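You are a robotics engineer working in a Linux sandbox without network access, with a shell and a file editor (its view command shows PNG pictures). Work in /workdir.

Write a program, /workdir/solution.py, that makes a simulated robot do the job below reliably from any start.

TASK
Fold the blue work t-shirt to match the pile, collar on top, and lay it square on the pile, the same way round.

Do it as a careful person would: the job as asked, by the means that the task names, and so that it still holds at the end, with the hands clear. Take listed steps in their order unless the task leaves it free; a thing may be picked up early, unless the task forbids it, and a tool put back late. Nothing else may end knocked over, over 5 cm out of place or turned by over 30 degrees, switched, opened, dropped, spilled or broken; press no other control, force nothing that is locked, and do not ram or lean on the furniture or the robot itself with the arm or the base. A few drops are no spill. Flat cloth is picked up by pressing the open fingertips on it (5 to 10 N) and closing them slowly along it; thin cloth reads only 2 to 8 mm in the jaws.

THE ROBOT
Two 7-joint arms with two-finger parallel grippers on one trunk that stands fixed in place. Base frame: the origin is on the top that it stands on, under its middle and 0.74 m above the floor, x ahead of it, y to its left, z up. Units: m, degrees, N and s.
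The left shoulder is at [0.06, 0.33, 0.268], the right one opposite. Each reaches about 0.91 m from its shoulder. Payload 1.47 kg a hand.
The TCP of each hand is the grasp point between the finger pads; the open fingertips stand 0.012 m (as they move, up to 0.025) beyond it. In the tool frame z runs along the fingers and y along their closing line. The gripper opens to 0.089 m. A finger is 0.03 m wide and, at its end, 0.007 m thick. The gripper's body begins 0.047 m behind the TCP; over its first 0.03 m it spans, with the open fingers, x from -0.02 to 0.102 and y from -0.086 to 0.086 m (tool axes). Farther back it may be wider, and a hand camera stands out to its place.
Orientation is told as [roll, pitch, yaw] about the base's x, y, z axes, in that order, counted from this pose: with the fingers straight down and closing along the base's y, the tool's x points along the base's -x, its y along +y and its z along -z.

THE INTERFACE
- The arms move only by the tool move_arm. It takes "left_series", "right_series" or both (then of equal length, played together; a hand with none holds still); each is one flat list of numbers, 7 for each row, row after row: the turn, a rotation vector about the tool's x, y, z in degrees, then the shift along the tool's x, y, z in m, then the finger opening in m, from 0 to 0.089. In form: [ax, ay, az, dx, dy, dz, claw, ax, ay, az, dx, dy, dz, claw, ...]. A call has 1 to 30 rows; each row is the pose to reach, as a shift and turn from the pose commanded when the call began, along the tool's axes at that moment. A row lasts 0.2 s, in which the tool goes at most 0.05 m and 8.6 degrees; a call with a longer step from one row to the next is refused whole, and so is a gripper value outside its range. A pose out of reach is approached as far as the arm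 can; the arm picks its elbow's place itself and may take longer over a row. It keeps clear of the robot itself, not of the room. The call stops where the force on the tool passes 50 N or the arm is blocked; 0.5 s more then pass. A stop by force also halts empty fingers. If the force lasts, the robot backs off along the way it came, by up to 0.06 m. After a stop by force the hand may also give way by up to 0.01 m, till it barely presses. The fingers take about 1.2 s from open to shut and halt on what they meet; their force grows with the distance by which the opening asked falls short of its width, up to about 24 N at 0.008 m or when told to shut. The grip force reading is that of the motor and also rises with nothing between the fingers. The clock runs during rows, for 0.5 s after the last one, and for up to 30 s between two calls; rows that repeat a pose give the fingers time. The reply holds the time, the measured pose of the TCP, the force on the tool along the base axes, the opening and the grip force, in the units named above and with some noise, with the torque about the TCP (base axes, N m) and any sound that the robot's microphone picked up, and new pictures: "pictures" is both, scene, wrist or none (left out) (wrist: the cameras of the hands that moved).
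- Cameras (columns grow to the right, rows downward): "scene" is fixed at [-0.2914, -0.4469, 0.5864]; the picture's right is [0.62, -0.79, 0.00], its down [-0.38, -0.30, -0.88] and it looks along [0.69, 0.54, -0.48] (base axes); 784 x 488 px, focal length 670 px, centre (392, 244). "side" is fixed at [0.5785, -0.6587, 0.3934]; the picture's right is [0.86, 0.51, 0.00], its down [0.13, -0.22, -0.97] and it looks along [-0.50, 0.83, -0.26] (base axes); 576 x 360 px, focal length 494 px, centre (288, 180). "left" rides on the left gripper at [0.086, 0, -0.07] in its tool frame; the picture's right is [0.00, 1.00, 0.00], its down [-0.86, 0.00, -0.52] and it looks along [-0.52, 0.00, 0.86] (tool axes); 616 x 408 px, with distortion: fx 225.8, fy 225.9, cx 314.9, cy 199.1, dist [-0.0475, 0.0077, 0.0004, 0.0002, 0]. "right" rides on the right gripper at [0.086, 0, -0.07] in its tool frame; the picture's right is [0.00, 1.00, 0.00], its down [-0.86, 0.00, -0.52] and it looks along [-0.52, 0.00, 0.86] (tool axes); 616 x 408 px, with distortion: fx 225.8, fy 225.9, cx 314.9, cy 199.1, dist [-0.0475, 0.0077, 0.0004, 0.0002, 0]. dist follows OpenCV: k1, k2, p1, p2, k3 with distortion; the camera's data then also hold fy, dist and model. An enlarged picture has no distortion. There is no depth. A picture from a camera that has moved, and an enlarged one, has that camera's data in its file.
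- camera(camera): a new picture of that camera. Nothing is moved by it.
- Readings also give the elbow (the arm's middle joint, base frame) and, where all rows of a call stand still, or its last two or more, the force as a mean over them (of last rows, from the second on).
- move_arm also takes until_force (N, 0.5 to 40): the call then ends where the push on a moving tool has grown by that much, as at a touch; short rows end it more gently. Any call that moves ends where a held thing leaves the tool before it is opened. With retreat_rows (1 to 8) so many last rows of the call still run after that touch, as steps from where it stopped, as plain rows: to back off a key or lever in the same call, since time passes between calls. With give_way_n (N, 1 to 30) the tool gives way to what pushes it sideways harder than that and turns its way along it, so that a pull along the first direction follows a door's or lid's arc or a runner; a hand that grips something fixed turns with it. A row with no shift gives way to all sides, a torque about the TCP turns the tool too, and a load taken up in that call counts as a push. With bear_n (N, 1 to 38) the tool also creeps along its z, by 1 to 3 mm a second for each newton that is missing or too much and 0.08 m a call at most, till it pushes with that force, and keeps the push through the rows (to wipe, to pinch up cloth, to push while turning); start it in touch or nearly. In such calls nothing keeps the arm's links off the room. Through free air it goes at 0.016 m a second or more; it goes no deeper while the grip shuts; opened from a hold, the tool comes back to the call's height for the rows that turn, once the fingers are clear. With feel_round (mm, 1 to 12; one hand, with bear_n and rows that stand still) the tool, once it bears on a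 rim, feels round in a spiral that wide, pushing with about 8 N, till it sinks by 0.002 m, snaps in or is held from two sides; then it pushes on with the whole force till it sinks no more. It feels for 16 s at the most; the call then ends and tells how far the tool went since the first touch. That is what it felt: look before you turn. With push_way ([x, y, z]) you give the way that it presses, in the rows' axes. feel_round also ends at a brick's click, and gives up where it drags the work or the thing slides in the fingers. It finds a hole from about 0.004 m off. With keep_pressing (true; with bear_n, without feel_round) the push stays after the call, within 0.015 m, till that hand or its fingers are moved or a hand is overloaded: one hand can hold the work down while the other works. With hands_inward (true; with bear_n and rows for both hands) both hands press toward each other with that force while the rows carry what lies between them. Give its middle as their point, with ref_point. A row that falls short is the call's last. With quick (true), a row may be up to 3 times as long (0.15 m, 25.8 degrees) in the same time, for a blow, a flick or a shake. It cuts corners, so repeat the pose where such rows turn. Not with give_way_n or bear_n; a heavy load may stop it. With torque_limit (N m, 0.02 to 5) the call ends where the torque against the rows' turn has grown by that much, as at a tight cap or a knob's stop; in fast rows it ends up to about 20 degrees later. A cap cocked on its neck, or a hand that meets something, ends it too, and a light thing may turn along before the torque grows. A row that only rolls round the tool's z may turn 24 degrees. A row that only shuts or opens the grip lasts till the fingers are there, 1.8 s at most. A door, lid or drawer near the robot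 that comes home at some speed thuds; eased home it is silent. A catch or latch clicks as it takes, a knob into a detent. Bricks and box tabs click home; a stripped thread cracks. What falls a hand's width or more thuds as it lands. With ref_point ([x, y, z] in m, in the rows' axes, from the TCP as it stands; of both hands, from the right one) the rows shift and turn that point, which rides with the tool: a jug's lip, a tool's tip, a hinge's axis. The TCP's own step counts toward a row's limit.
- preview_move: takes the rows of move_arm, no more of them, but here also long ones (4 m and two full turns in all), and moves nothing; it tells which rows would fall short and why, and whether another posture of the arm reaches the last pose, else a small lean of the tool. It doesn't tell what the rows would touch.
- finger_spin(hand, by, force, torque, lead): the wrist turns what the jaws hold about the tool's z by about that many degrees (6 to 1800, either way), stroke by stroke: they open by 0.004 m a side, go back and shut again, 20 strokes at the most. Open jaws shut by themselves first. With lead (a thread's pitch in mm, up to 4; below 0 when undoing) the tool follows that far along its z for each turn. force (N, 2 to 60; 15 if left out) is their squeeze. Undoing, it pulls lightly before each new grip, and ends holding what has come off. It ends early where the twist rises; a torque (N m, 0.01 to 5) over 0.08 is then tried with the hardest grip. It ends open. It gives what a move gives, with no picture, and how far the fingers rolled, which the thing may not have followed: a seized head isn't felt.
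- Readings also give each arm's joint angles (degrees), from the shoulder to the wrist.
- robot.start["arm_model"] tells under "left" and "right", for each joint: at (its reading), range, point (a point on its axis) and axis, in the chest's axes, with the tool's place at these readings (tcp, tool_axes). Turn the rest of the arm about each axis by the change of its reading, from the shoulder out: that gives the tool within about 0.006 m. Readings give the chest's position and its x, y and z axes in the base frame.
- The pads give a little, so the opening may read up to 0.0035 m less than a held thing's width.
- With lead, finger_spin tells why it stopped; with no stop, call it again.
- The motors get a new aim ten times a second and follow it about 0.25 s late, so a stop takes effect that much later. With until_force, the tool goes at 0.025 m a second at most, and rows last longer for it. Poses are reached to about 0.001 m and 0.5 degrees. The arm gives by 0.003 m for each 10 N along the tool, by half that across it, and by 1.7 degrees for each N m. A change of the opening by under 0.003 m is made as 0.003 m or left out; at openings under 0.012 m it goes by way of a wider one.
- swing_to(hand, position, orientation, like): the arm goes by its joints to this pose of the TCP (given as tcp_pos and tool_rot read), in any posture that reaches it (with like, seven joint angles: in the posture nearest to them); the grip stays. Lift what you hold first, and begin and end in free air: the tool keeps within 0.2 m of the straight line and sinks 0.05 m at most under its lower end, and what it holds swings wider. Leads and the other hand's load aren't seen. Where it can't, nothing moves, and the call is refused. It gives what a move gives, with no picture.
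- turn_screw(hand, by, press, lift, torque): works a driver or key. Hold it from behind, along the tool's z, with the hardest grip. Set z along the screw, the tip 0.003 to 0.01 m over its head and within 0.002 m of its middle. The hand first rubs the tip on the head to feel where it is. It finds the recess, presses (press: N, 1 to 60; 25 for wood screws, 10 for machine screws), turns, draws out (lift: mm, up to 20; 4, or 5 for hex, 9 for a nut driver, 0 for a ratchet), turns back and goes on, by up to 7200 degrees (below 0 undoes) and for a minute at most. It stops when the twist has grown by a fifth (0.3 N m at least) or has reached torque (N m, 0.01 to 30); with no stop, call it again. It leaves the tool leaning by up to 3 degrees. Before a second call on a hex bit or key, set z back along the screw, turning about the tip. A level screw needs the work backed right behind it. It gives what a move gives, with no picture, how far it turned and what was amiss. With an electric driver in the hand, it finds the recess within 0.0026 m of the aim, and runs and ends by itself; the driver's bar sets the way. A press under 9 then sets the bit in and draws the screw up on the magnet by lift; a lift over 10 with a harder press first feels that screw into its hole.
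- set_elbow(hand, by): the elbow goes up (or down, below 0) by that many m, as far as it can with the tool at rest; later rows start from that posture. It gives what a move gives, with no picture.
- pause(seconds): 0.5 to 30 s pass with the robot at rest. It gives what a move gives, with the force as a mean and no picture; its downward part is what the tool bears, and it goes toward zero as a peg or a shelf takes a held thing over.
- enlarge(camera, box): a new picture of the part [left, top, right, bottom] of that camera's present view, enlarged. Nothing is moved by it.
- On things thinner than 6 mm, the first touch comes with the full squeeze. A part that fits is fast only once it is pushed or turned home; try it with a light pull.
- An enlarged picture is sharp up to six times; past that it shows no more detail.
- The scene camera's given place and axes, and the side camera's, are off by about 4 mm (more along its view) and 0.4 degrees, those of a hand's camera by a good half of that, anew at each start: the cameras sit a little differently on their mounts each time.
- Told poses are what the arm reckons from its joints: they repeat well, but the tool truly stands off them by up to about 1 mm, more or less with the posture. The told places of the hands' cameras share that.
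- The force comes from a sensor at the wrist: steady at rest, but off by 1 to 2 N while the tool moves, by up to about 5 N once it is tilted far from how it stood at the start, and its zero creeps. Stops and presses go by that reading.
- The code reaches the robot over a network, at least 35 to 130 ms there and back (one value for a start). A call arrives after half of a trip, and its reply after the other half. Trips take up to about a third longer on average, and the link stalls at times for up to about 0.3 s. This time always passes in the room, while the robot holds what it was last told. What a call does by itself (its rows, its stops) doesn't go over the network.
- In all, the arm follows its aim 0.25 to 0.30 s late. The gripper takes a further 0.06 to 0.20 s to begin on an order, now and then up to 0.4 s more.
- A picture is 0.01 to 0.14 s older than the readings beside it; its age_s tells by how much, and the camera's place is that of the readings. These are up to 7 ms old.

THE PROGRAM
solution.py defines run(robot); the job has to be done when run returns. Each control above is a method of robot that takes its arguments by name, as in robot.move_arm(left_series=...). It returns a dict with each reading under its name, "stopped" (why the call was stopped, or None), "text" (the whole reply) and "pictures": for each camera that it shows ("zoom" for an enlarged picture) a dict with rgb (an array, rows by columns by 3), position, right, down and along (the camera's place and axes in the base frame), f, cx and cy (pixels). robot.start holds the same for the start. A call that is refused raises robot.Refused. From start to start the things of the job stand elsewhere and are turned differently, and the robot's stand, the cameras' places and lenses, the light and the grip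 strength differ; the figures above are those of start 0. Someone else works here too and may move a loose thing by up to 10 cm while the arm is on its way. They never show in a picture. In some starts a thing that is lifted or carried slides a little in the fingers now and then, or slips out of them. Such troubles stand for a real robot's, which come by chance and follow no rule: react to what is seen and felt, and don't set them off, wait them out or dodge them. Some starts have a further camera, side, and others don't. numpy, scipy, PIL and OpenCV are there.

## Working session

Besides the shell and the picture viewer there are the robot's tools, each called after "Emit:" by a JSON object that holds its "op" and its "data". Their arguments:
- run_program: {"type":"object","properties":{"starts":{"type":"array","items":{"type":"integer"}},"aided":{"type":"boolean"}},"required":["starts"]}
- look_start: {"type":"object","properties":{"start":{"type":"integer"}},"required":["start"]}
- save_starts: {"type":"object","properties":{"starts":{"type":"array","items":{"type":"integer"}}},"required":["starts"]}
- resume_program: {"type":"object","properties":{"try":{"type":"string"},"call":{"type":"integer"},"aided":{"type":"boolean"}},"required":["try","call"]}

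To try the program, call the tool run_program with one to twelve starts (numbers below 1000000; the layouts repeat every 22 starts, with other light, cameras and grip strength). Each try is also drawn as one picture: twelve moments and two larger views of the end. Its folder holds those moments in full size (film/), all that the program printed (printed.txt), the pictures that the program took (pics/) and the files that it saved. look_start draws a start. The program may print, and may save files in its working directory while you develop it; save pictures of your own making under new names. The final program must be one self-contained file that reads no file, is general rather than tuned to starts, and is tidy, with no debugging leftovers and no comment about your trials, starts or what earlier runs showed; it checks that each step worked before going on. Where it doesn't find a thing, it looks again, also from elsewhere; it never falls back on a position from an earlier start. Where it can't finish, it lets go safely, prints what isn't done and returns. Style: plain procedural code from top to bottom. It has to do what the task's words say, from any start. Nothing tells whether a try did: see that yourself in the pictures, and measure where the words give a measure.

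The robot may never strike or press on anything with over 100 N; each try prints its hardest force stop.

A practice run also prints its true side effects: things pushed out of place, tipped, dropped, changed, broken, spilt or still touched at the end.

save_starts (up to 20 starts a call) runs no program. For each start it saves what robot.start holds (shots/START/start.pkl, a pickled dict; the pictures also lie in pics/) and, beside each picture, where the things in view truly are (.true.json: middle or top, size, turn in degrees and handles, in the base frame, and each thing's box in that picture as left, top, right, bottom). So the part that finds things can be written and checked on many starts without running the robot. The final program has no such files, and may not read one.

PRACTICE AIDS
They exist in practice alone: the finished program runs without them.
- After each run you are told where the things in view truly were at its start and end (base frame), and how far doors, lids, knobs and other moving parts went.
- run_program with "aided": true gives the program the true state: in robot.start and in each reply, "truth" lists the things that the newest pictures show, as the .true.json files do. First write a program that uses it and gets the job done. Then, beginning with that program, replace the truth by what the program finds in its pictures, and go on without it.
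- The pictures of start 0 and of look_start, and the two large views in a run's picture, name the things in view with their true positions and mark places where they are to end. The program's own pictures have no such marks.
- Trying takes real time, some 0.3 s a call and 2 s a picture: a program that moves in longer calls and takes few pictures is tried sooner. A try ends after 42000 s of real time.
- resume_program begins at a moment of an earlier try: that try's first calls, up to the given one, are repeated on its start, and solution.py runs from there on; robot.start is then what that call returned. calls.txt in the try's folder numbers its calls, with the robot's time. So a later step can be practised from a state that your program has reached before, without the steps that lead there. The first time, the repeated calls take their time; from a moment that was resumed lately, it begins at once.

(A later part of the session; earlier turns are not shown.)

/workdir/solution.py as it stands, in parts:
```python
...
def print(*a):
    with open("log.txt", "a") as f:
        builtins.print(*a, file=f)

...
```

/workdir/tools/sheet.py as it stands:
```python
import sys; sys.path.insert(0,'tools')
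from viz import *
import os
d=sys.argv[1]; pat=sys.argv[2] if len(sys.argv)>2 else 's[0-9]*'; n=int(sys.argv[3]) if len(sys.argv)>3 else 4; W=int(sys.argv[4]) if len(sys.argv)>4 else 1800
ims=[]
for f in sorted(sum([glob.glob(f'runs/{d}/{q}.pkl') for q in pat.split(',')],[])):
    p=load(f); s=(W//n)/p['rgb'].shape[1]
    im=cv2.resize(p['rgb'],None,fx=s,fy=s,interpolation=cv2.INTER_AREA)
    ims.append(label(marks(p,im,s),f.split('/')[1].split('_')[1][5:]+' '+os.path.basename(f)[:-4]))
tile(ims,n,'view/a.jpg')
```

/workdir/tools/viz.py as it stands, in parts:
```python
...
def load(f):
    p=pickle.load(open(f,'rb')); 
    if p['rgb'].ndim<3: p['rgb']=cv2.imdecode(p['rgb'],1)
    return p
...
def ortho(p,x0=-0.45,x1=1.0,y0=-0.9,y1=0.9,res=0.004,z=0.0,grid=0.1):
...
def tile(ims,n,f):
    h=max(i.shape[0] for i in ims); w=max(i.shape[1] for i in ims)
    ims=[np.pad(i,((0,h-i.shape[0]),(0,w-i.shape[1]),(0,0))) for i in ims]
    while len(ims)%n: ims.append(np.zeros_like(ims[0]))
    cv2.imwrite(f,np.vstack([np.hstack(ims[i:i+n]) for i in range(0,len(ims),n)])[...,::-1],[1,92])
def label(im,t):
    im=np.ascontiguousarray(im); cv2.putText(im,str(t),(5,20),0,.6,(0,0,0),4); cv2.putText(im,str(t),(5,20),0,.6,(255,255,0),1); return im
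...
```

View /workdir/view/a.jpg

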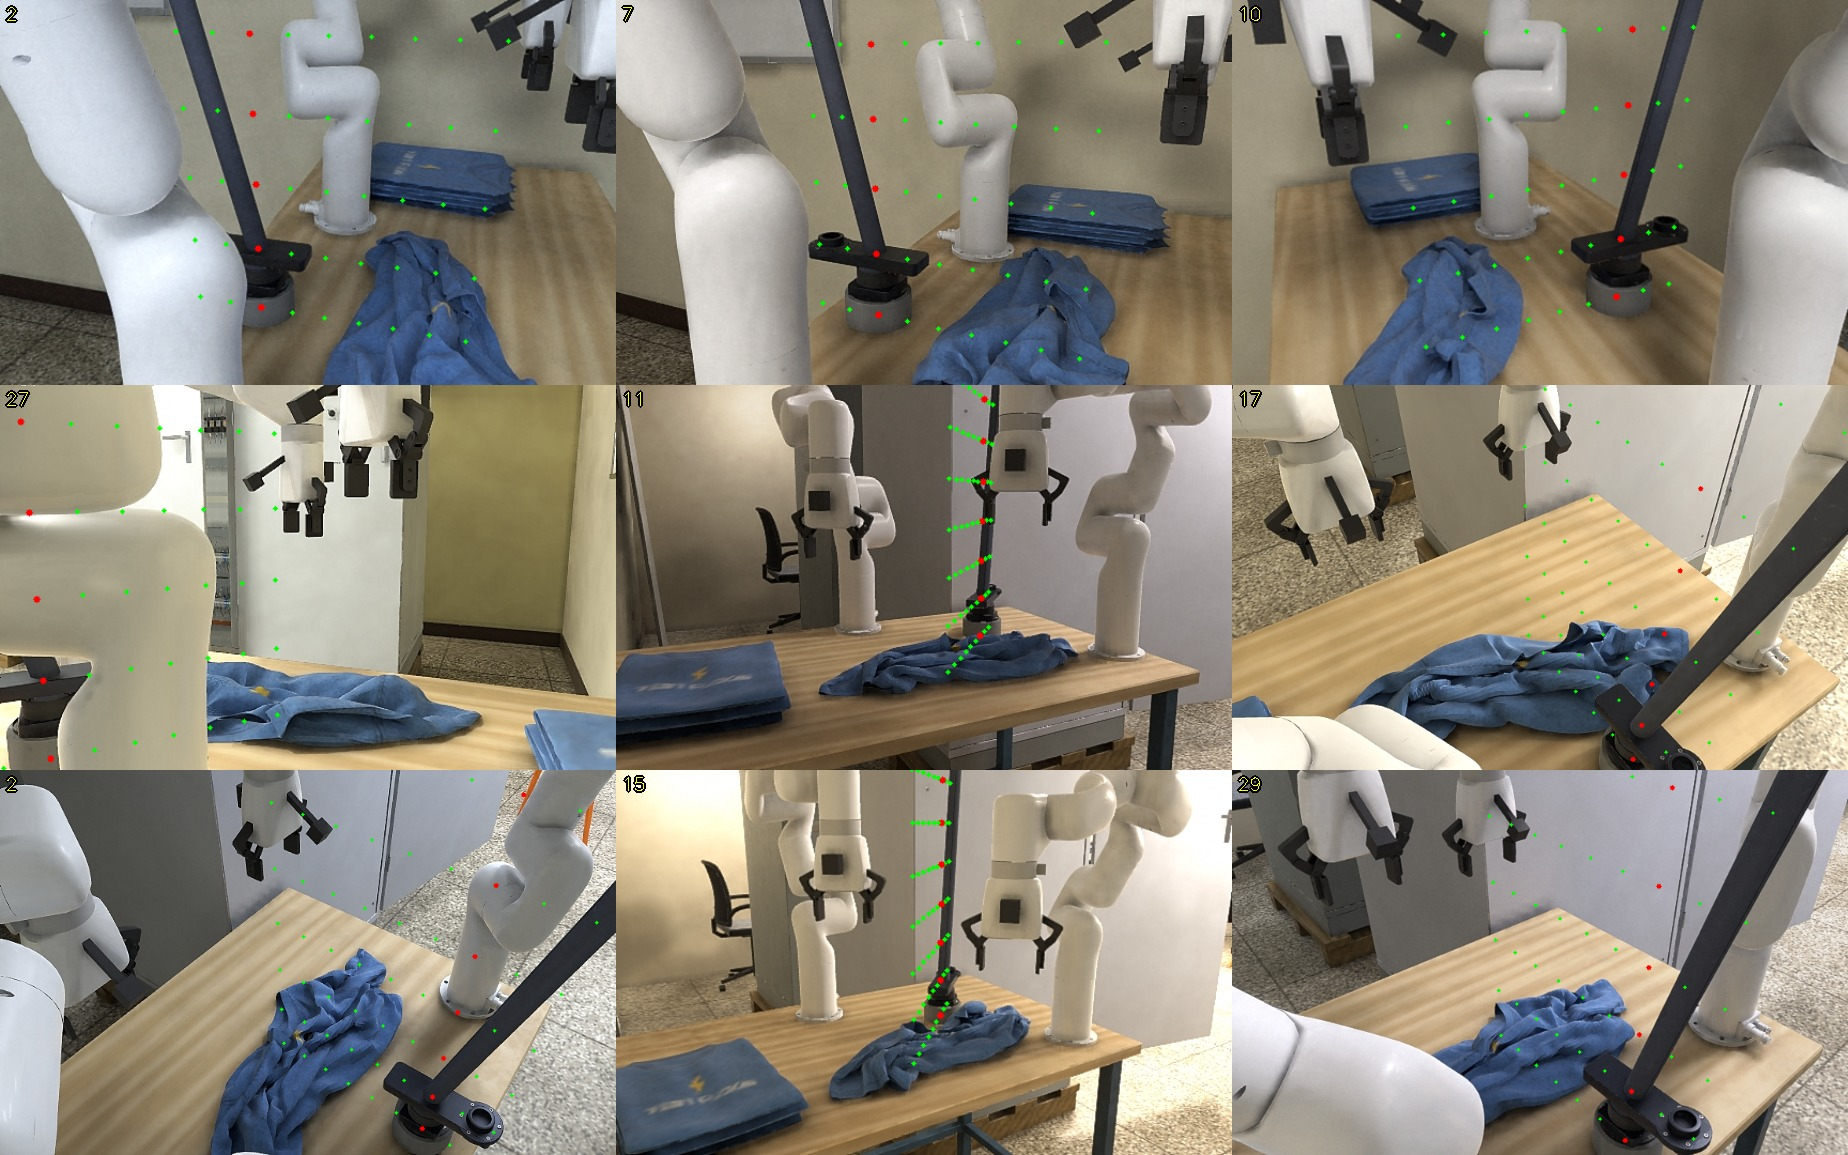

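View /workdir/runs/014_start7/film.png

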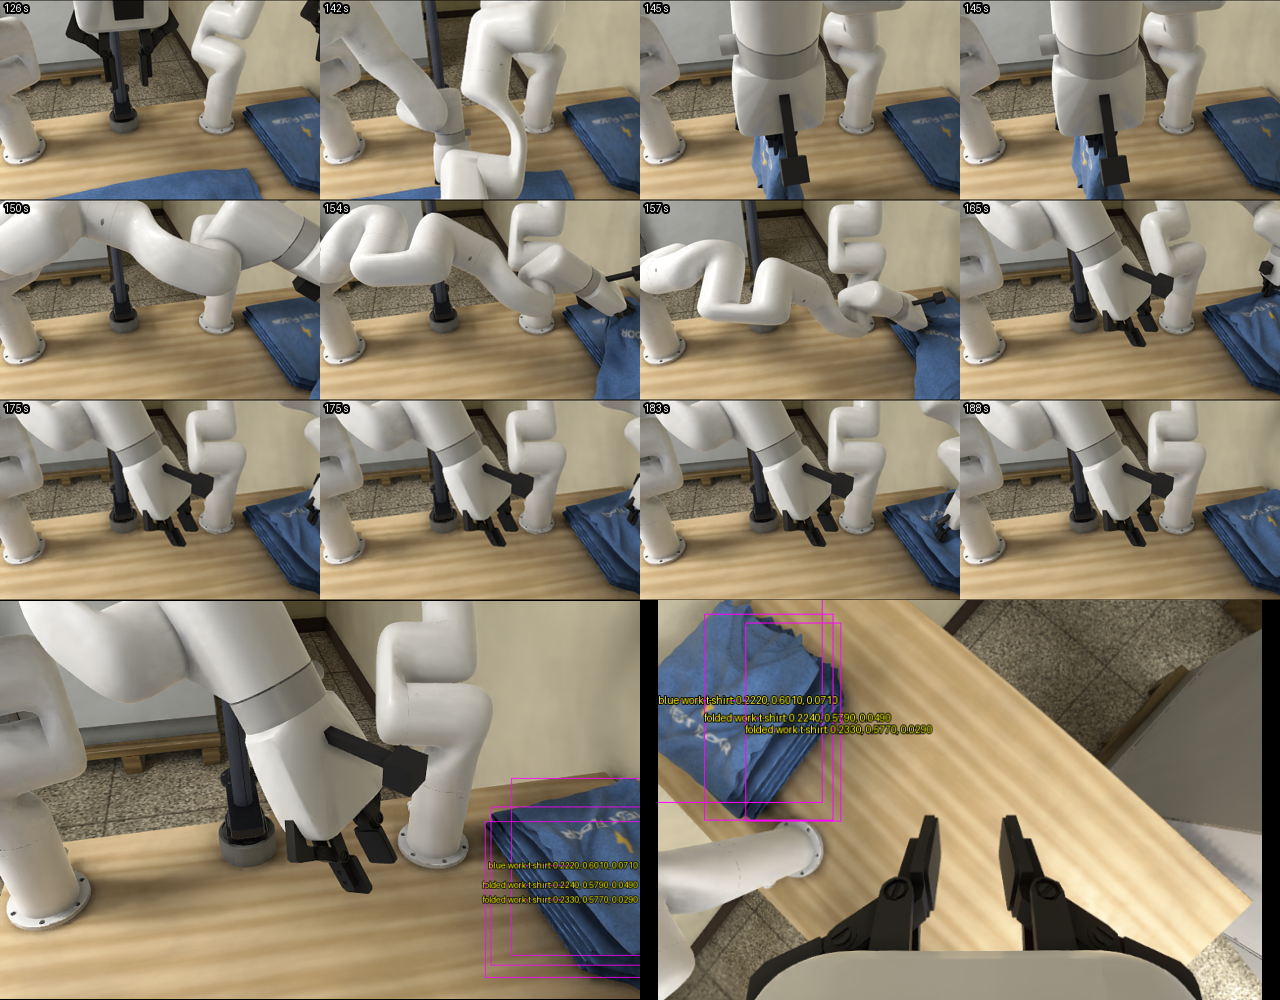

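```bash
cd /workdir && cut -c1-300 runs/005_start3/log.txt; sed -n '/^def run/,$p' runs/005_start3/solution.py; python3 - <<'E'
import sys; sys.path.insert(0,'tools')
from viz import *
ims=[]
for s in (0,1,2,3,5,10):
    for h in ('left','right'):
        p=load(f'runs/005_start{s}/top_{h}.pkl')
        ims.append(label(ortho(p,-0.45,0.85,-0.9,0.9,0.004),s))
tile(ims,4,'view/a.jpg')
p=load('runs/005_start1/top_left.pkl'); cv2.imwrite('view/b.jpg',cv2.resize(p['rgb'],None,fx=2,fy=2)[...,::-1]); print({k:v for k,v in p.items() if k not in('rgb','truth','hands')})
E
```

```text
start t=0.0 wall=36253 | l [0.3997, 0.5012, 0.2664] [0.1, 0.0, 0.0] w=0.0889 F=[0.0, 0.0, 0.0] q=[-61, -21, 30, 129, 11, 70, 143] | r [0.3877, 0.0572, 0.3338] [0.0, 0.0, 0.0] w=0.0889 F=[0.0, 0.0, 0.0] q=[46, 5, 4, 92, 0, 81, -129]
    truth {'centre': [0.293, 0.327, 0.019], 'top_z': 0.072, 'own_corners': [[0.279, 0.09, 0.002], [0.301, 0.55, 0.002], [0.243, 0.627, 0.018], [0.28, 0.023, 0.012]], 'lies_open': 0.3, 'neck': [0.209, 0.361, 0.034]}
right t=3.7 wall=36256 | l [0.3997, 0.5012, 0.2663] [0.1, 0.0, 0.0] w=0.0889 F=[0.0, -0.2, -0.1] q=[-61, -21, 30, 129, 11, 70, 143] | r [0.38, -0.2402, 0.5501] [0.2, 5.0, 180.0] w=0.0889 F=[-0.2, -0.1, 0.0] q=[15, -16, 1, 79, -1, 112, 15]
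    truth {'centre': [0.293, 0.327, 0.019], 'top_z': 0.072, 'own_corners': [[0.279, 0.09, 0.002], [0.301, 0.55, 0.002], [0.243, 0.627, 0.018], [0.28, 0.023, 0.012]], 'lies_open': 0.3, 'neck': [0.209, 0.361, 0.034]}
left t=7.0 wall=36258 | l [0.3802, 0.2401, 0.5501] [0.0, 4.8, 179.9] w=0.0889 F=[0.0, -0.2, 0.2] q=[13, -16, 2, 79, 0, 112, 15] | r [0.3801, -0.2399, 0.5499] [0.2, 5.0, -179.9] w=0.0889 F=[-0.2, -0.1, -0.1] q=[15, -16, 1, 79, -1, 112, 15]
    truth {'centre': [0.293, 0.327, 0.019], 'top_z': 0.072, 'own_corners': [[0.279, 0.09, 0.002], [0.301, 0.55, 0.002], [0.243, 0.627, 0.018], [0.28, 0.023, 0.012]], 'lies_open': 0.3, 'neck': [0.209, 0.361, 0.034]}
    truth top_left {'centre': [0.293, 0.327, 0.019], 'top_z': 0.072, 'own_corners': [[0.279, 0.09, 0.002], [0.301, 0.55, 0.002], [0.243, 0.627, 0.018], [0.28, 0.023, 0.012]], 'lies_open': 0.3, 'neck': [0.209, 0.361, 0.034]}
    truth top_right {'centre': [0.293, 0.327, 0.019], 'top_z': 0.072, 'own_corners': [[0.279, 0.09, 0.002], [0.301, 0.55, 0.002], [0.243, 0.627, 0.018], [0.28, 0.023, 0.012]], 'lies_open': 0.3, 'neck': [0.209, 0.361, 0.034]}
over t=8.8 wall=36261 | l [0.3226, 0.3271, 0.4485] [0.1, 20.1, -179.8] w=0.0889 F=[0.5, -0.7, 0.7] q=[12, -53, -4, 127, -6, 86, 8] | r [0.3801, -0.2398, 0.5499] [0.2, 5.0, -179.9] w=0.0889 F=[-0.3, -0.1, 0.0] q=[15, -16, 1, 79, -1, 112, 15]
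    truth {'centre': [0.293, 0.327, 0.019], 'top_z': 0.072, 'own_corners': [[0.279, 0.09, 0.002], [0.301, 0.55, 0.002], [0.243, 0.627, 0.018], [0.28, 0.023, 0.012]], 'lies_open': 0.3, 'neck': [0.209, 0.361, 0.034]}
    truth near {'centre': [0.293, 0.327, 0.019], 'top_z': 0.072, 'own_corners': [[0.279, 0.09, 0.002], [0.301, 0.55, 0.002], [0.243, 0.627, 0.018], [0.28, 0.023, 0.012]], 'lies_open': 0.3, 'neck': [0.209, 0.361, 0.034]}
    truth zoom {'centre': [0.293, 0.327, 0.019], 'top_z': 0.072, 'own_corners': [[0.279, 0.09, 0.002], [0.301, 0.55, 0.002], [0.243, 0.627, 0.018], [0.28, 0.023, 0.012]], 'lies_open': 0.3, 'neck': [0.209, 0.361, 0.034]}
def run(robot):
    begin(robot)
    state("start")
    for h, s in (("right", -1), ("left", 1)):
        note(robot.swing_to(hand=h, position=[0.38, s*0.24, 0.55], orientation=[0, 5, 180], like=[15, -20, 0, 90, 0, 100, 15]))
        state(h)
    for h in HANDS:
        snap(h, "top_" + h)
    t = S["truth"]
    c = np.array(t["centre"]); h = "left" if c[1] > 0.1 else "right"
    o = "right" if h == "left" else "left"
    go(**{h: ([c[0] + 0.03, c[1], 0.45], rpy(0, 20, 180)), o: ([0.38, 0.4 if o == "left" else -0.24, 0.55], None)})
    state("over")
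    p = snap(h, "near")
    snap(h, "zoom", [150, 60, 470, 272])
{'position': array([0.4592, 0.2409, 0.626 ]), 'right': array([ 1.e-04, -1.e+00, -1.e-04]), 'down': array([-8.978e-01, -1.000e-04,  4.405e-01]), 'along': array([-0.4405,  0.    , -0.8978]), 'f': 225.8, 'cx': 314.9, 'cy': 199.1, 'fy': 225.9, 'dist': array([-0.0475,  0.0077,  0.0004,  0.0002,  0.    ]), 'model': 'radial', 'age_s': 0.089}
```

View /workdir/view/a.jpg

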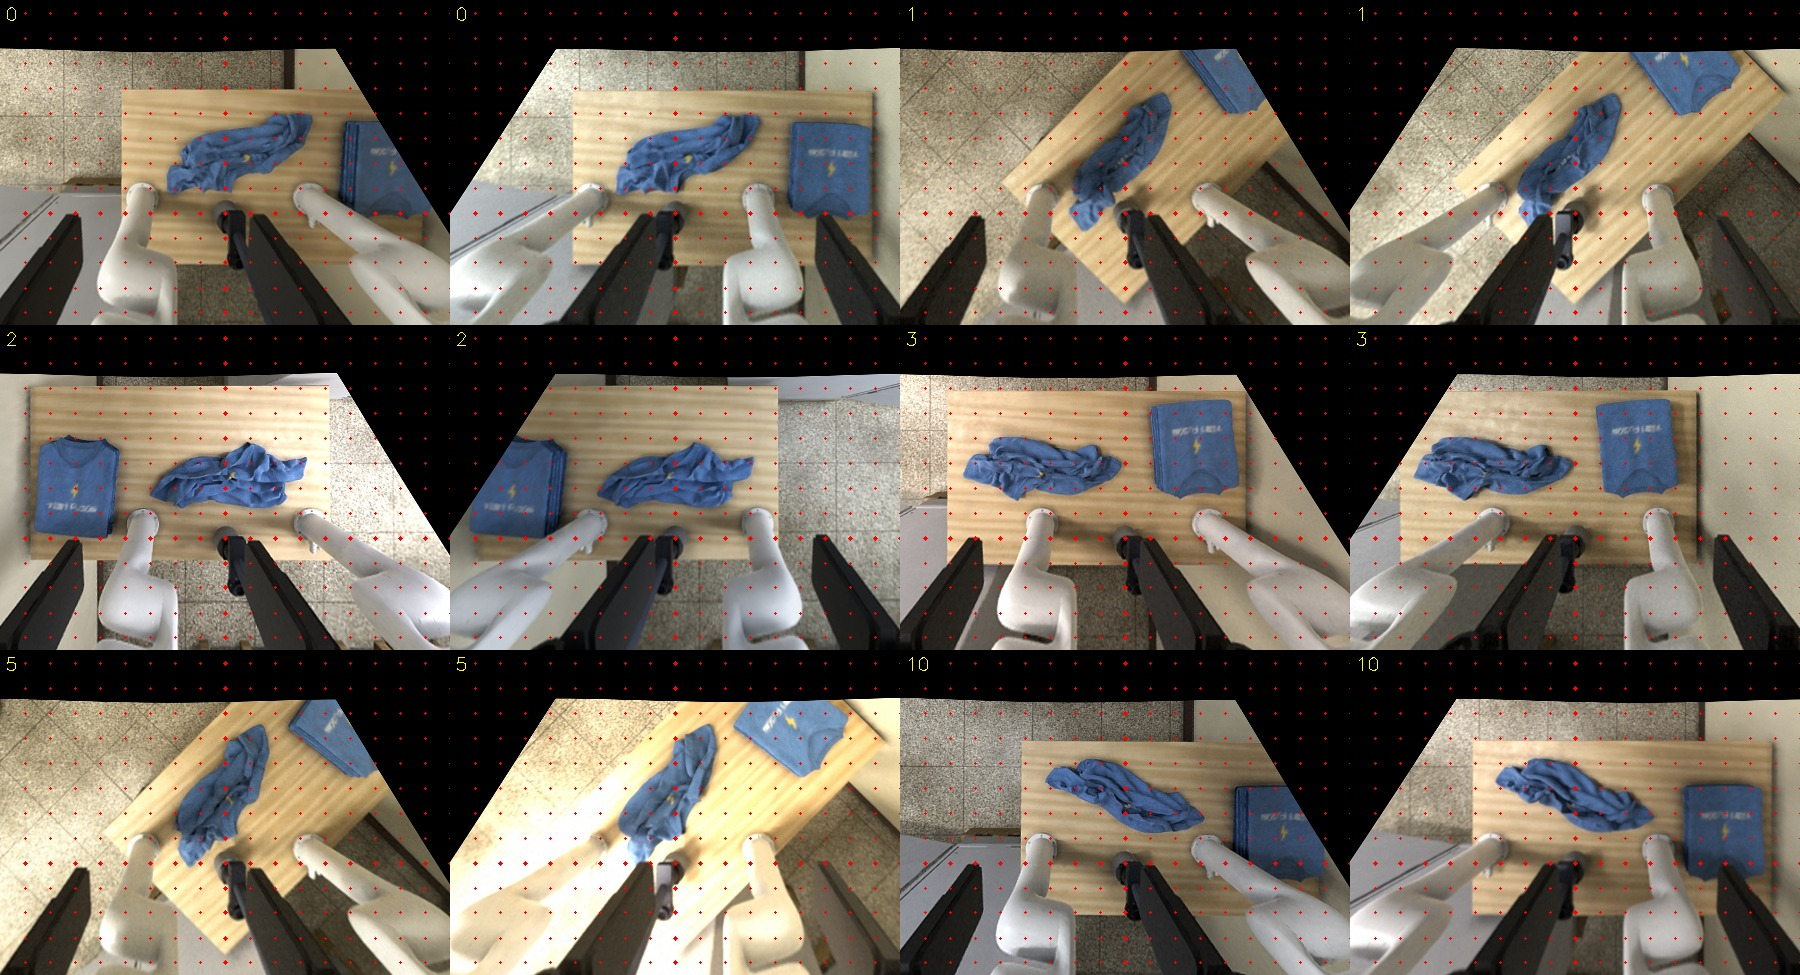

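View /workdir/view/b.jpg

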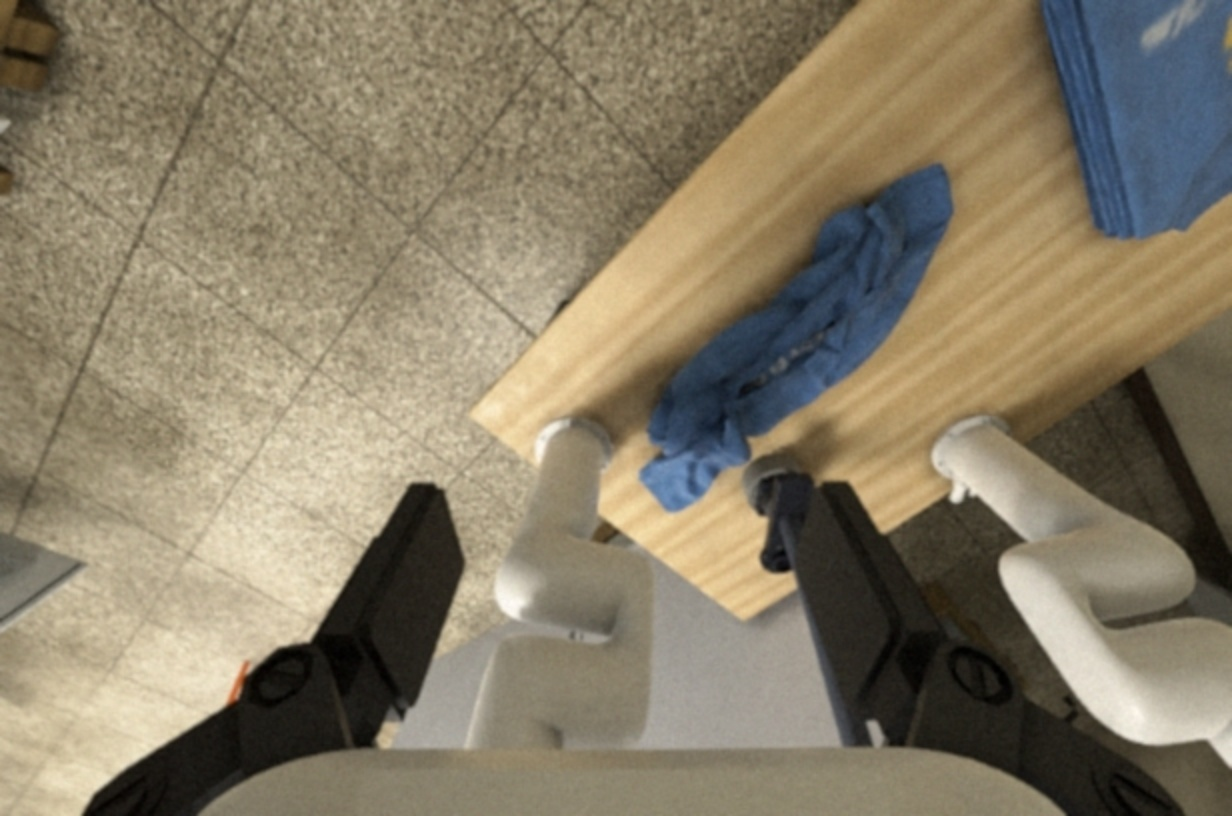

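```bash
cd /workdir && ls && cat dev/base.py
```

```text
dev
pics
runs
shots
solution.py
start0
tools
view
import time, pickle
import numpy as np
import cv2
from scipy.spatial.transform import Rotation as Rot

HANDS = ("left", "right")
DOWN = np.diag([-1.0, 1.0, -1.0])
S = {}

def rpy(r, p, y):
    return Rot.from_euler("xyz", [r, p, y], degrees=True).as_matrix() @ DOWN

def note(r):
    S["last"] = r
    for h in HANDS:
        if h + "_tcp_pos" in r:
            S[h] = (np.array(r[h + "_tcp_pos"], float), rpy(*r[h + "_tool_rot"]))
    return r

def begin(robot):
    S["robot"] = robot
    note(robot.start)
    S["claw"] = {h: (0.0 if robot.start[h + "_gripper_width"] < 0.012 else min(0.089, robot.start[h + "_gripper_width"])) for h in HANDS}
    S["n"] = 0

def play(paths, **kw):
    """paths: hand -> list of (pos, R, claw) rows"""
    n = len(next(iter(paths.values())))
    r = None
    for a in range(0, n, 30):
        args = {}
        for h, rows in paths.items():
            p0, R0 = S[h]
            out = []
            for p, R, c in rows[a:a + 30]:
                out += list(Rot.from_matrix(R0.T @ R).as_rotvec(degrees=True)) + list(R0.T @ (p - p0)) + [c]
                S["claw"][h] = c
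            args[h + "_series"] = [float(v) for v in out]
        r = note(S["robot"].move_arm(**args, **kw))
        if r["stopped"]:
            print("stopped:", r["stopped"])
            break
    return r

def go(left=None, right=None, step=0.04, turn=7.0, claw=None, hold=0, **kw):
    tg = {h: t for h, t in (("left", left), ("right", right)) if t is not None}
    n = 1
    for h, (p, R) in tg.items():
        p0, R0 = S[h]
        R = R0 if R is None else R
        tg[h] = (np.array(p, float), R)
        n = max(n, int(np.ceil(np.linalg.norm(p - p0) / step)), int(np.ceil(np.degrees(Rot.from_matrix(R0.T @ R).magnitude()) / turn)))
    paths = {}
    for h, (p, R) in tg.items():
        p0, R0 = S[h]
        v = Rot.from_matrix(R0.T @ R).as_rotvec()
        c = S["claw"][h] if claw is None else claw
        paths[h] = [(p0 + (p - p0) * t, R0 @ Rot.from_rotvec(v * t).as_matrix(), c) for t in list(np.arange(1, n + 1) / n) + [1.0] * hold]
    return play(paths, **kw)

def state(tag=""):
    r = S["last"]
    print(tag, "t=%.1f" % r["time"], "wall=%.0f" % (time.time() % 100000), *["| %s %s %s w=%s F=%s q=%s" % (h[0], r[h + "_tcp_pos"], r[h + "_tool_rot"], r[h + "_gripper_width"], r[h + "_ft_force"], [int(q) for q in r[h + "_joint angles"]]) for h in HANDS])
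    for k in r:
        if "out of reach" in k: print("    !!", k, r[k])

def snap(cam, tag, box=None):
    r = S["robot"].camera(camera=cam) if box is None else S["robot"].enlarge(camera=cam, box=box)
    p = r["pictures"]["zoom" if box is not None else cam]
    q = dict(p); q["truth"] = r.get("truth"); q["hands"] = {h: S[h] for h in HANDS}
    q["rgb"] = cv2.imencode(".png", p["rgb"])[1]
    pickle.dump(q, open("%s.pkl" % tag, "wb"))
    for t in r.get("truth", []) or []:
        if t["name"].startswith("blue"):
            if t.get("own_corners") != S.get("truth", {}).get("own_corners"): print("    truth", tag, *[v for k, v in t.items() if k not in ("name", "box", "corners")])
            S["truth"] = t
            break
    return p

import builtins
def print(*a):
    with open("log.txt", "a") as f:
        builtins.print(*a, file=f)

def shots(tag, cams=("scene", "side")):
    for c in cams:
        S["n"] += 1
        snap(c, "s%02d_%s_%s" % (S["n"], tag, c))

def tilt(R, axis, deg):
    return Rot.from_rotvec(np.array(axis, float) / np.linalg.norm(axis) * np.radians(deg)).as_matrix() @ R

def claws(c, hands=HANDS, n=1):
    return play({h: [(S[h][0], S[h][1], c)] * n for h in hands})

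def tops(tag, x=0.40, y=0.17, z=0.5):
    go(left=([x, y, z], rpy(0, 12, 180)), right=([x, -y, z], rpy(0, 12, 180)), step=0.048, turn=8.4)
    state(tag)
    shots(tag, HANDS)

def tip_len(w):
    return 0.012 + np.sqrt(0.055 ** 2 - (0.0355 - (0.089 - w) / 2) ** 2) - 0.042

def at_tip(p, R, w=0.004):
    """TCP place that puts the lowest fingertip edge at height p[2] over p"""
    q = np.array(p, float) - R[:, 2] * tip_len(w)
    q[2] += 0.015 * abs(R[2, 0])
    return (q, R)

def pinch(tg, w=0.04, z=0.008, bear=6, rows=(0.028, 0.016, 0.0), wait=3):
    go(**{h: at_tip([p[0], p[1], z + 0.05], R, w) for h, (p, R) in tg.items()}, claw=w, step=0.048, turn=8.4)
    state("above"); shots("above", tuple(tg))
    go(**{h: at_tip([p[0], p[1], z], R, w) for h, (p, R) in tg.items()}, step=0.02)
    state("down")
    play({h: [(S[h][0], S[h][1], c) for c in (w,) * wait + tuple(rows)] for h in tg}, bear_n=bear)
    state("shut")

def project(p,P):
    d=np.asarray(P)-p['position']; z=d@p['along']; x=(d@p['right'])/np.maximum(z,1e-6); y=(d@p['down'])/np.maximum(z,1e-6)
    bad=(z<=0.01)|(x*x+y*y>4)
    if 'dist' in p:
        k1,k2,p1,p2,k3=p['dist']; r=np.minimum(x*x+y*y,9); g=1+k1*r+k2*r*r+k3*r**3
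        x,y=x*g+2*p1*x*y+p2*(r+2*x*x), y*g+p1*(r+2*y*y)+2*p2*x*y
    u=p['cx']+p['f']*x; v=p['cy']+p.get('fy',p['f'])*y
    return np.where(bad,-1e4,u),np.where(bad,-1e4,v)

def rect(tag, z=0.01):
    go(left=([0.45, 0.3, 0.5], rpy(0, 15, 180)), right=([0.45, -0.0, 0.5], rpy(0, 15, 180)), step=0.048, turn=8.4)
    S["n"] += 1
    p = snap("right", "s%02d_%s_top" % (S["n"], tag), [135, 70, 495, 310])
    X, Y = np.meshgrid(np.arange(0.1, 0.62, 0.002), np.arange(-0.4, 0.41, 0.002), indexing="ij")
    u, v = project(p, np.stack([X, Y, X * 0 + z], -1))
    im = cv2.remap(p["rgb"], (u - .5).astype("f4"), (v - .5).astype("f4"), 1).astype(float)
    m = ((im[..., 2] - im[..., 0]) / (im[..., 2] + im[..., 0] + 20) > 0.15).astype("u1")
    n, lab, st, _ = cv2.connectedComponentsWithStats(m)
    m = lab == 1 + np.argmax(st[1:, 4])
    P = np.stack([X[m], Y[m]], -1).astype("f4")
    print("rect", tag, cv2.minAreaRect(P), m.sum() * 4e-6)
    return P

def via(ways, step=0.045, turn=8.0, **kw):
    cur = {h: S[h] for h in ways[0]}
    paths = {h: [] for h in cur}
    for w in ways:
        n = 1
        for h, (p, R) in w.items():
            n = max(n, int(np.ceil(np.linalg.norm(p - cur[h][0]) / step)), int(np.ceil(np.degrees(Rot.from_matrix(cur[h][1].T @ R).magnitude()) / turn)))
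        for h, (p, R) in w.items():
            p0, R0 = cur[h]; v = Rot.from_matrix(R0.T @ R).as_rotvec()
            paths[h] += [(p0 + (p - p0) * t, R0 @ Rot.from_rotvec(v * t).as_matrix(), S["claw"][h]) for t in np.arange(1, n + 1) / n]
            cur[h] = (np.array(p, float), R)
    play(paths, **kw); state("via")


def unit(a):
    return np.array([np.cos(np.radians(a)), np.sin(np.radians(a))])

def hand(p, cam, lean=0, toward=None, w=0.004):
    """tip at p, camera side toward azimuth cam, fingers pointing toward azimuth toward by lean"""
    toward = cam if toward is None else toward
    return at_tip(p, tilt(rpy(0, 0, 180 + cam), [*unit(toward - 90), 0], lean), w)

def preview(ways):
    args = {}
    for h in ways[0]:
        p0, R0 = S[h]; out = []
        for w in ways:
            p, R = w[h]
            out += list(Rot.from_matrix(R0.T @ R).as_rotvec(degrees=True)) + list(R0.T @ (p - p0)) + [S["claw"][h]]
        args[h + "_series"] = [float(v) for v in out]
    return S["robot"].preview_move(**args)["text"]
```

```bash
cd /workdir && ls dev tools runs | head -80 && cat tools/viz.py tools/last.sh tools/orth.py && cat dev/e5.py dev/e3_sfold.py
```

```text
dev:
base.py
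e1.py
e2.py
e3.py
e3_sfold.py
e4.py
e5.py

runs:
002_start1
004_start0
004_start1
004_start2
004_start3
005_start0
005_start1
005_start10
005_start15
005_start16
005_start17
005_start18
005_start2
005_start3
005_start5
005_start8
005_start9
006_start6
007_start7
008_start7
009_start7
010_start7
011_start7
012_start7
013_start7
014_start7

tools:
last.sh
orth.py
ov.py
sheet.py
viz.py
import pickle, numpy as np, cv2, glob
def load(f):
    p=pickle.load(open(f,'rb')); 
    if p['rgb'].ndim<3: p['rgb']=cv2.imdecode(p['rgb'],1)
    return p
def project(p,P):
    d=np.asarray(P)-p['position']; z=d@p['along']; x=(d@p['right'])/np.maximum(z,1e-6); y=(d@p['down'])/np.maximum(z,1e-6)
    bad=(z<=0.01)|(x*x+y*y>4)
    if 'dist' in p:
        k1,k2,p1,p2,k3=p['dist']; r=np.minimum(x*x+y*y,9); g=1+k1*r+k2*r*r+k3*r**3
        x,y=x*g+2*p1*x*y+p2*(r+2*x*x), y*g+p1*(r+2*y*y)+2*p2*x*y
    u=p['cx']+p['f']*x; v=p['cy']+p.get('fy',p['f'])*y
    return np.where(bad,-1e4,u),np.where(bad,-1e4,v)
def ortho(p,x0=-0.45,x1=1.0,y0=-0.9,y1=0.9,res=0.004,z=0.0,grid=0.1):
    X,Y=np.meshgrid(np.arange(x1,x0,-res),np.arange(y1,y0,-res),indexing='ij')
    u,v=project(p,np.stack([X,Y,np.full_like(X,z)],-1))
    im=cv2.remap(p['rgb'],(u-.5).astype('f4'),(v-.5).astype('f4'),cv2.INTER_CUBIC)
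    if grid:
        for x in np.arange(np.ceil(x0/grid)*grid,x1,grid):
            for y in np.arange(np.ceil(y0/grid)*grid,y1,grid):
                cv2.circle(im,(int(round((y1-y)/res)),int(round((x1-x)/res))),2 if abs(x)<1e-6 or abs(y)<1e-6 else 1,(255,0,0),-1)
    return im
def tile(ims,n,f):
    h=max(i.shape[0] for i in ims); w=max(i.shape[1] for i in ims)
    ims=[np.pad(i,((0,h-i.shape[0]),(0,w-i.shape[1]),(0,0))) for i in ims]
    while len(ims)%n: ims.append(np.zeros_like(ims[0]))
    cv2.imwrite(f,np.vstack([np.hstack(ims[i:i+n]) for i in range(0,len(ims),n)])[...,::-1],[1,92])
def label(im,t):
    im=np.ascontiguousarray(im); cv2.putText(im,str(t),(5,20),0,.6,(0,0,0),4); cv2.putText(im,str(t),(5,20),0,.6,(255,255,0),1); return im
def marks(p,im=None,s=1):
    im=p['rgb'].copy() if im is None else im
    for t in p.get('truth') or []:
        if t['name'].startswith('blue'):
            for k,P in enumerate(t['own_corners']+[t['neck']]):
                u,v=project(p,np.array(P)); c=(int(u*s),int(v*s))
                cv2.circle(im,c,3,(255,0,0),-1); cv2.putText(im,'0123N'[k],(c[0]+4,c[1]),0,.5,(255,0,0),1)
    return im
cd /workdir; rm -f view/a.jpg; d=$(ls runs | tail -1); python3 tools/sheet.py $d "${1:-s[0-9]*}" ${2:-4} ${3:-1600}; cut -c1-260 runs/$d/log.txt; date
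import sys,os; sys.path.insert(0,'/workdir/tools')
from viz import *
d=sorted(os.listdir('runs'))[-1] if sys.argv[1]=='-' else sys.argv[1]
box=[float(v) for v in sys.argv[3].split(',')] if len(sys.argv)>3 else [0,0.7,-0.45,0.45,0.0012,0.006]
fs=sorted(glob.glob(f'runs/{d}/{sys.argv[2]}.pkl'))
tile([label(ortho(load(f),*box),os.path.basename(f)) for f in fs],min(2,len(fs)),'view/b.jpg')

def two(pr, z, e, d, lean, toward, ll=-12):
    pl = np.array(pr) + unit(e) * d
    return dict(right=hand([*pr, z], e, lean, toward), left=hand([*pl, z], e, ll))

def pile_top(tag):
    via([dict(left=(np.array([0.24, 0.58, 0.47]), rpy(0, 18, 180)))])
    S["n"] += 1
    snap("left", "s%02d_%s_top" % (S["n"], tag), [135, 70, 495, 310]); shots(tag, ("side",))

def run(robot):
    begin(robot)
    y, x0, x1 = 0.005, 0.32, 0.47
    d = x1 - x0
    via([two([x0, y], 0.2, 0, d, 25, 0)])
    w = two([x0, y], 0.2, 0, d, 25, 0)
    pinch({"left": ([x1, y], w["left"][1]), "right": ([x0, y], w["right"][1])}, z=0.006, w=0.07, rows=(0.056, 0.042, 0.028, 0.014, 0))
    via([two([x0, y], 0.2, 0, d, 25, 0), two([x0, y], 0.38, 0, d, 25, 0)]); shots("hang", ("scene", "side", "left"))
    via([two([0.42, 0.2], 0.40, 50, d, 45, 50), two([0.50, 0.40], 0.40, 70, d, 65, 62, 0)]); shots("there")
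    for x, yy, tw in ((0.22, 0.5, 85), (0.18, 0.5, 95), (0.18, 0.5, 110), (0.14, 0.5, 110), (0.1, 0.49, 120), (0.06, 0.48, 125)):
        print(x, yy, tw, preview([two([0.36, 0.46], 0.29, 72, d, 60, 75, 0), two([x, yy], 0.085, 80, d, 55, tw, 0)]))
    via([two([0.50, 0.40], 0.34, 70, d, 65, 62, 0), two([0.40, 0.44], 0.30, 70, d, 60, 70, 0), two([0.28, 0.48], 0.20, 70, d, 55, 85, 0)]); shots("half")
    via([two([0.2, 0.5], 0.085, 75, d, 55, 100, 0)]); shots("down", ("scene", "side", "left", "right"))
    claws(0.035, ("right",))
    via([dict(right=hand([0.26, 0.42, 0.15], 75, 55, 90)), dict(right=hand([0.4, 0.1, 0.3], 40, 30, 50))])
    pl = np.array([0.2, 0.5]) + unit(75) * d
    via([dict(left=hand([0.15, 0.665, 0.078], 90)), dict(left=hand([0.065, 0.665, 0.075], 92))], step=0.02); shots("drag", ("scene", "side"))
    claws(0.04, ("left",))
    via([dict(left=hand([0.065, 0.665, 0.18], 92))])
    pile_top("laid")
    via([dict(left=hand([0.23, 0.58, 0.12], 0, w=0.089))]); claws(0.089, ("left",))
    go(left=hand([0.23, 0.58, 0.05], 0, w=0.089), until_force=2, step=0.005); state("touch")
    p, R = S["left"]
    go(left=(p + [0.02, -0.02, 0], rpy(0, 0, 188)), step=0.004, bear_n=2.5); state("slid"); shots("slid", ("left", "scene"))
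    go(left=(S["left"][0] + [0, 0, 0.1], None))
    pile_top("slid")
    print(S["last"]["truth"])

def run(robot):
    begin(robot)
    go(left=([0.3, 0.25, 0.25], rpy(0, 0, 180)), right=([0.45, -0.1, 0.25], rpy(0, 0, -90)), step=0.048, turn=8.4)
    pinch({"left": ([0.19, 0.13], rpy(0, 0, 180)), "right": ([0.528, 0.117], rpy(0, 0, 0))})
    def both(c, z, ang, d, yl=180, yr=0, **kw):
        e = np.array([np.cos(np.radians(ang)), np.sin(np.radians(ang))])
        a, b = np.array(c) - e * d / 2, np.array(c) + e * d / 2
        go(left=at_tip([*a, z], rpy(0, 0, yl + ang)), right=at_tip([*b, z], rpy(0, 0, yr + ang)), **kw)
        state("at")
    both([0.36, 0.08], 0.25, -15, 0.42); shots("lift", ("scene",))
    both([0.37, 0.03], 0.42, -50, 0.57)
    both([0.47, 0.0], 0.51, -90, 0.61, hold=2); shots("hang", ("scene", "side", "left", "right"))
    both([0.24, 0.0], 0.275, -90, 0.61); shots("mid", ("scene", "side"))
    both([0.38, 0.0], 0.15, -90, 0.61); shots("mid2", ("scene", "side"))
    both([0.51, 0.0], 0.015, -90, 0.61)
    claws(0.03)
    both([0.51, 0.0], 0.1, -90, 0.61)
    P = rect("strip"); shots("strip")
    y = (P[:, 1].min() + P[:, 1].max()) / 2
    xs = P[abs(P[:, 1] - y) < 0.02, 0]
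    x0, x1 = xs.min() + 0.022, xs.max() - 0.022
    go(left=([x0, y + 0.1, 0.25], rpy(0, 0, 90)), right=([x1, y - 0.1, 0.25], rpy(0, 0, 180)), step=0.048, turn=8.4)
    pinch({"left": ([x0, y], rpy(0, 0, 0)), "right": ([x1, y], rpy(0, 0, 180))}, z=0.012)
    c = (x0 + x1) / 2; d = x1 - x0
    both([c, y], 0.2, 0, d, 0, 180); shots("half", ("scene",))
    both([c, y - 0.04], 0.37, 0, d, 0, 180, hold=2); shots("half", ("scene", "side", "left", "right"))
    both([c, y + 0.29], 0.02, 0, d, 0, 180)
    claws(0.03)
    both([c, y + 0.29], 0.12, 0, d, 0, 180)
    go(left=([0.3, 0.3, 0.3], rpy(0, 0, 90)), right=([0.5, 0, 0.3], None), step=0.048, turn=8.4)
    rect("pack"); shots("pack")
```

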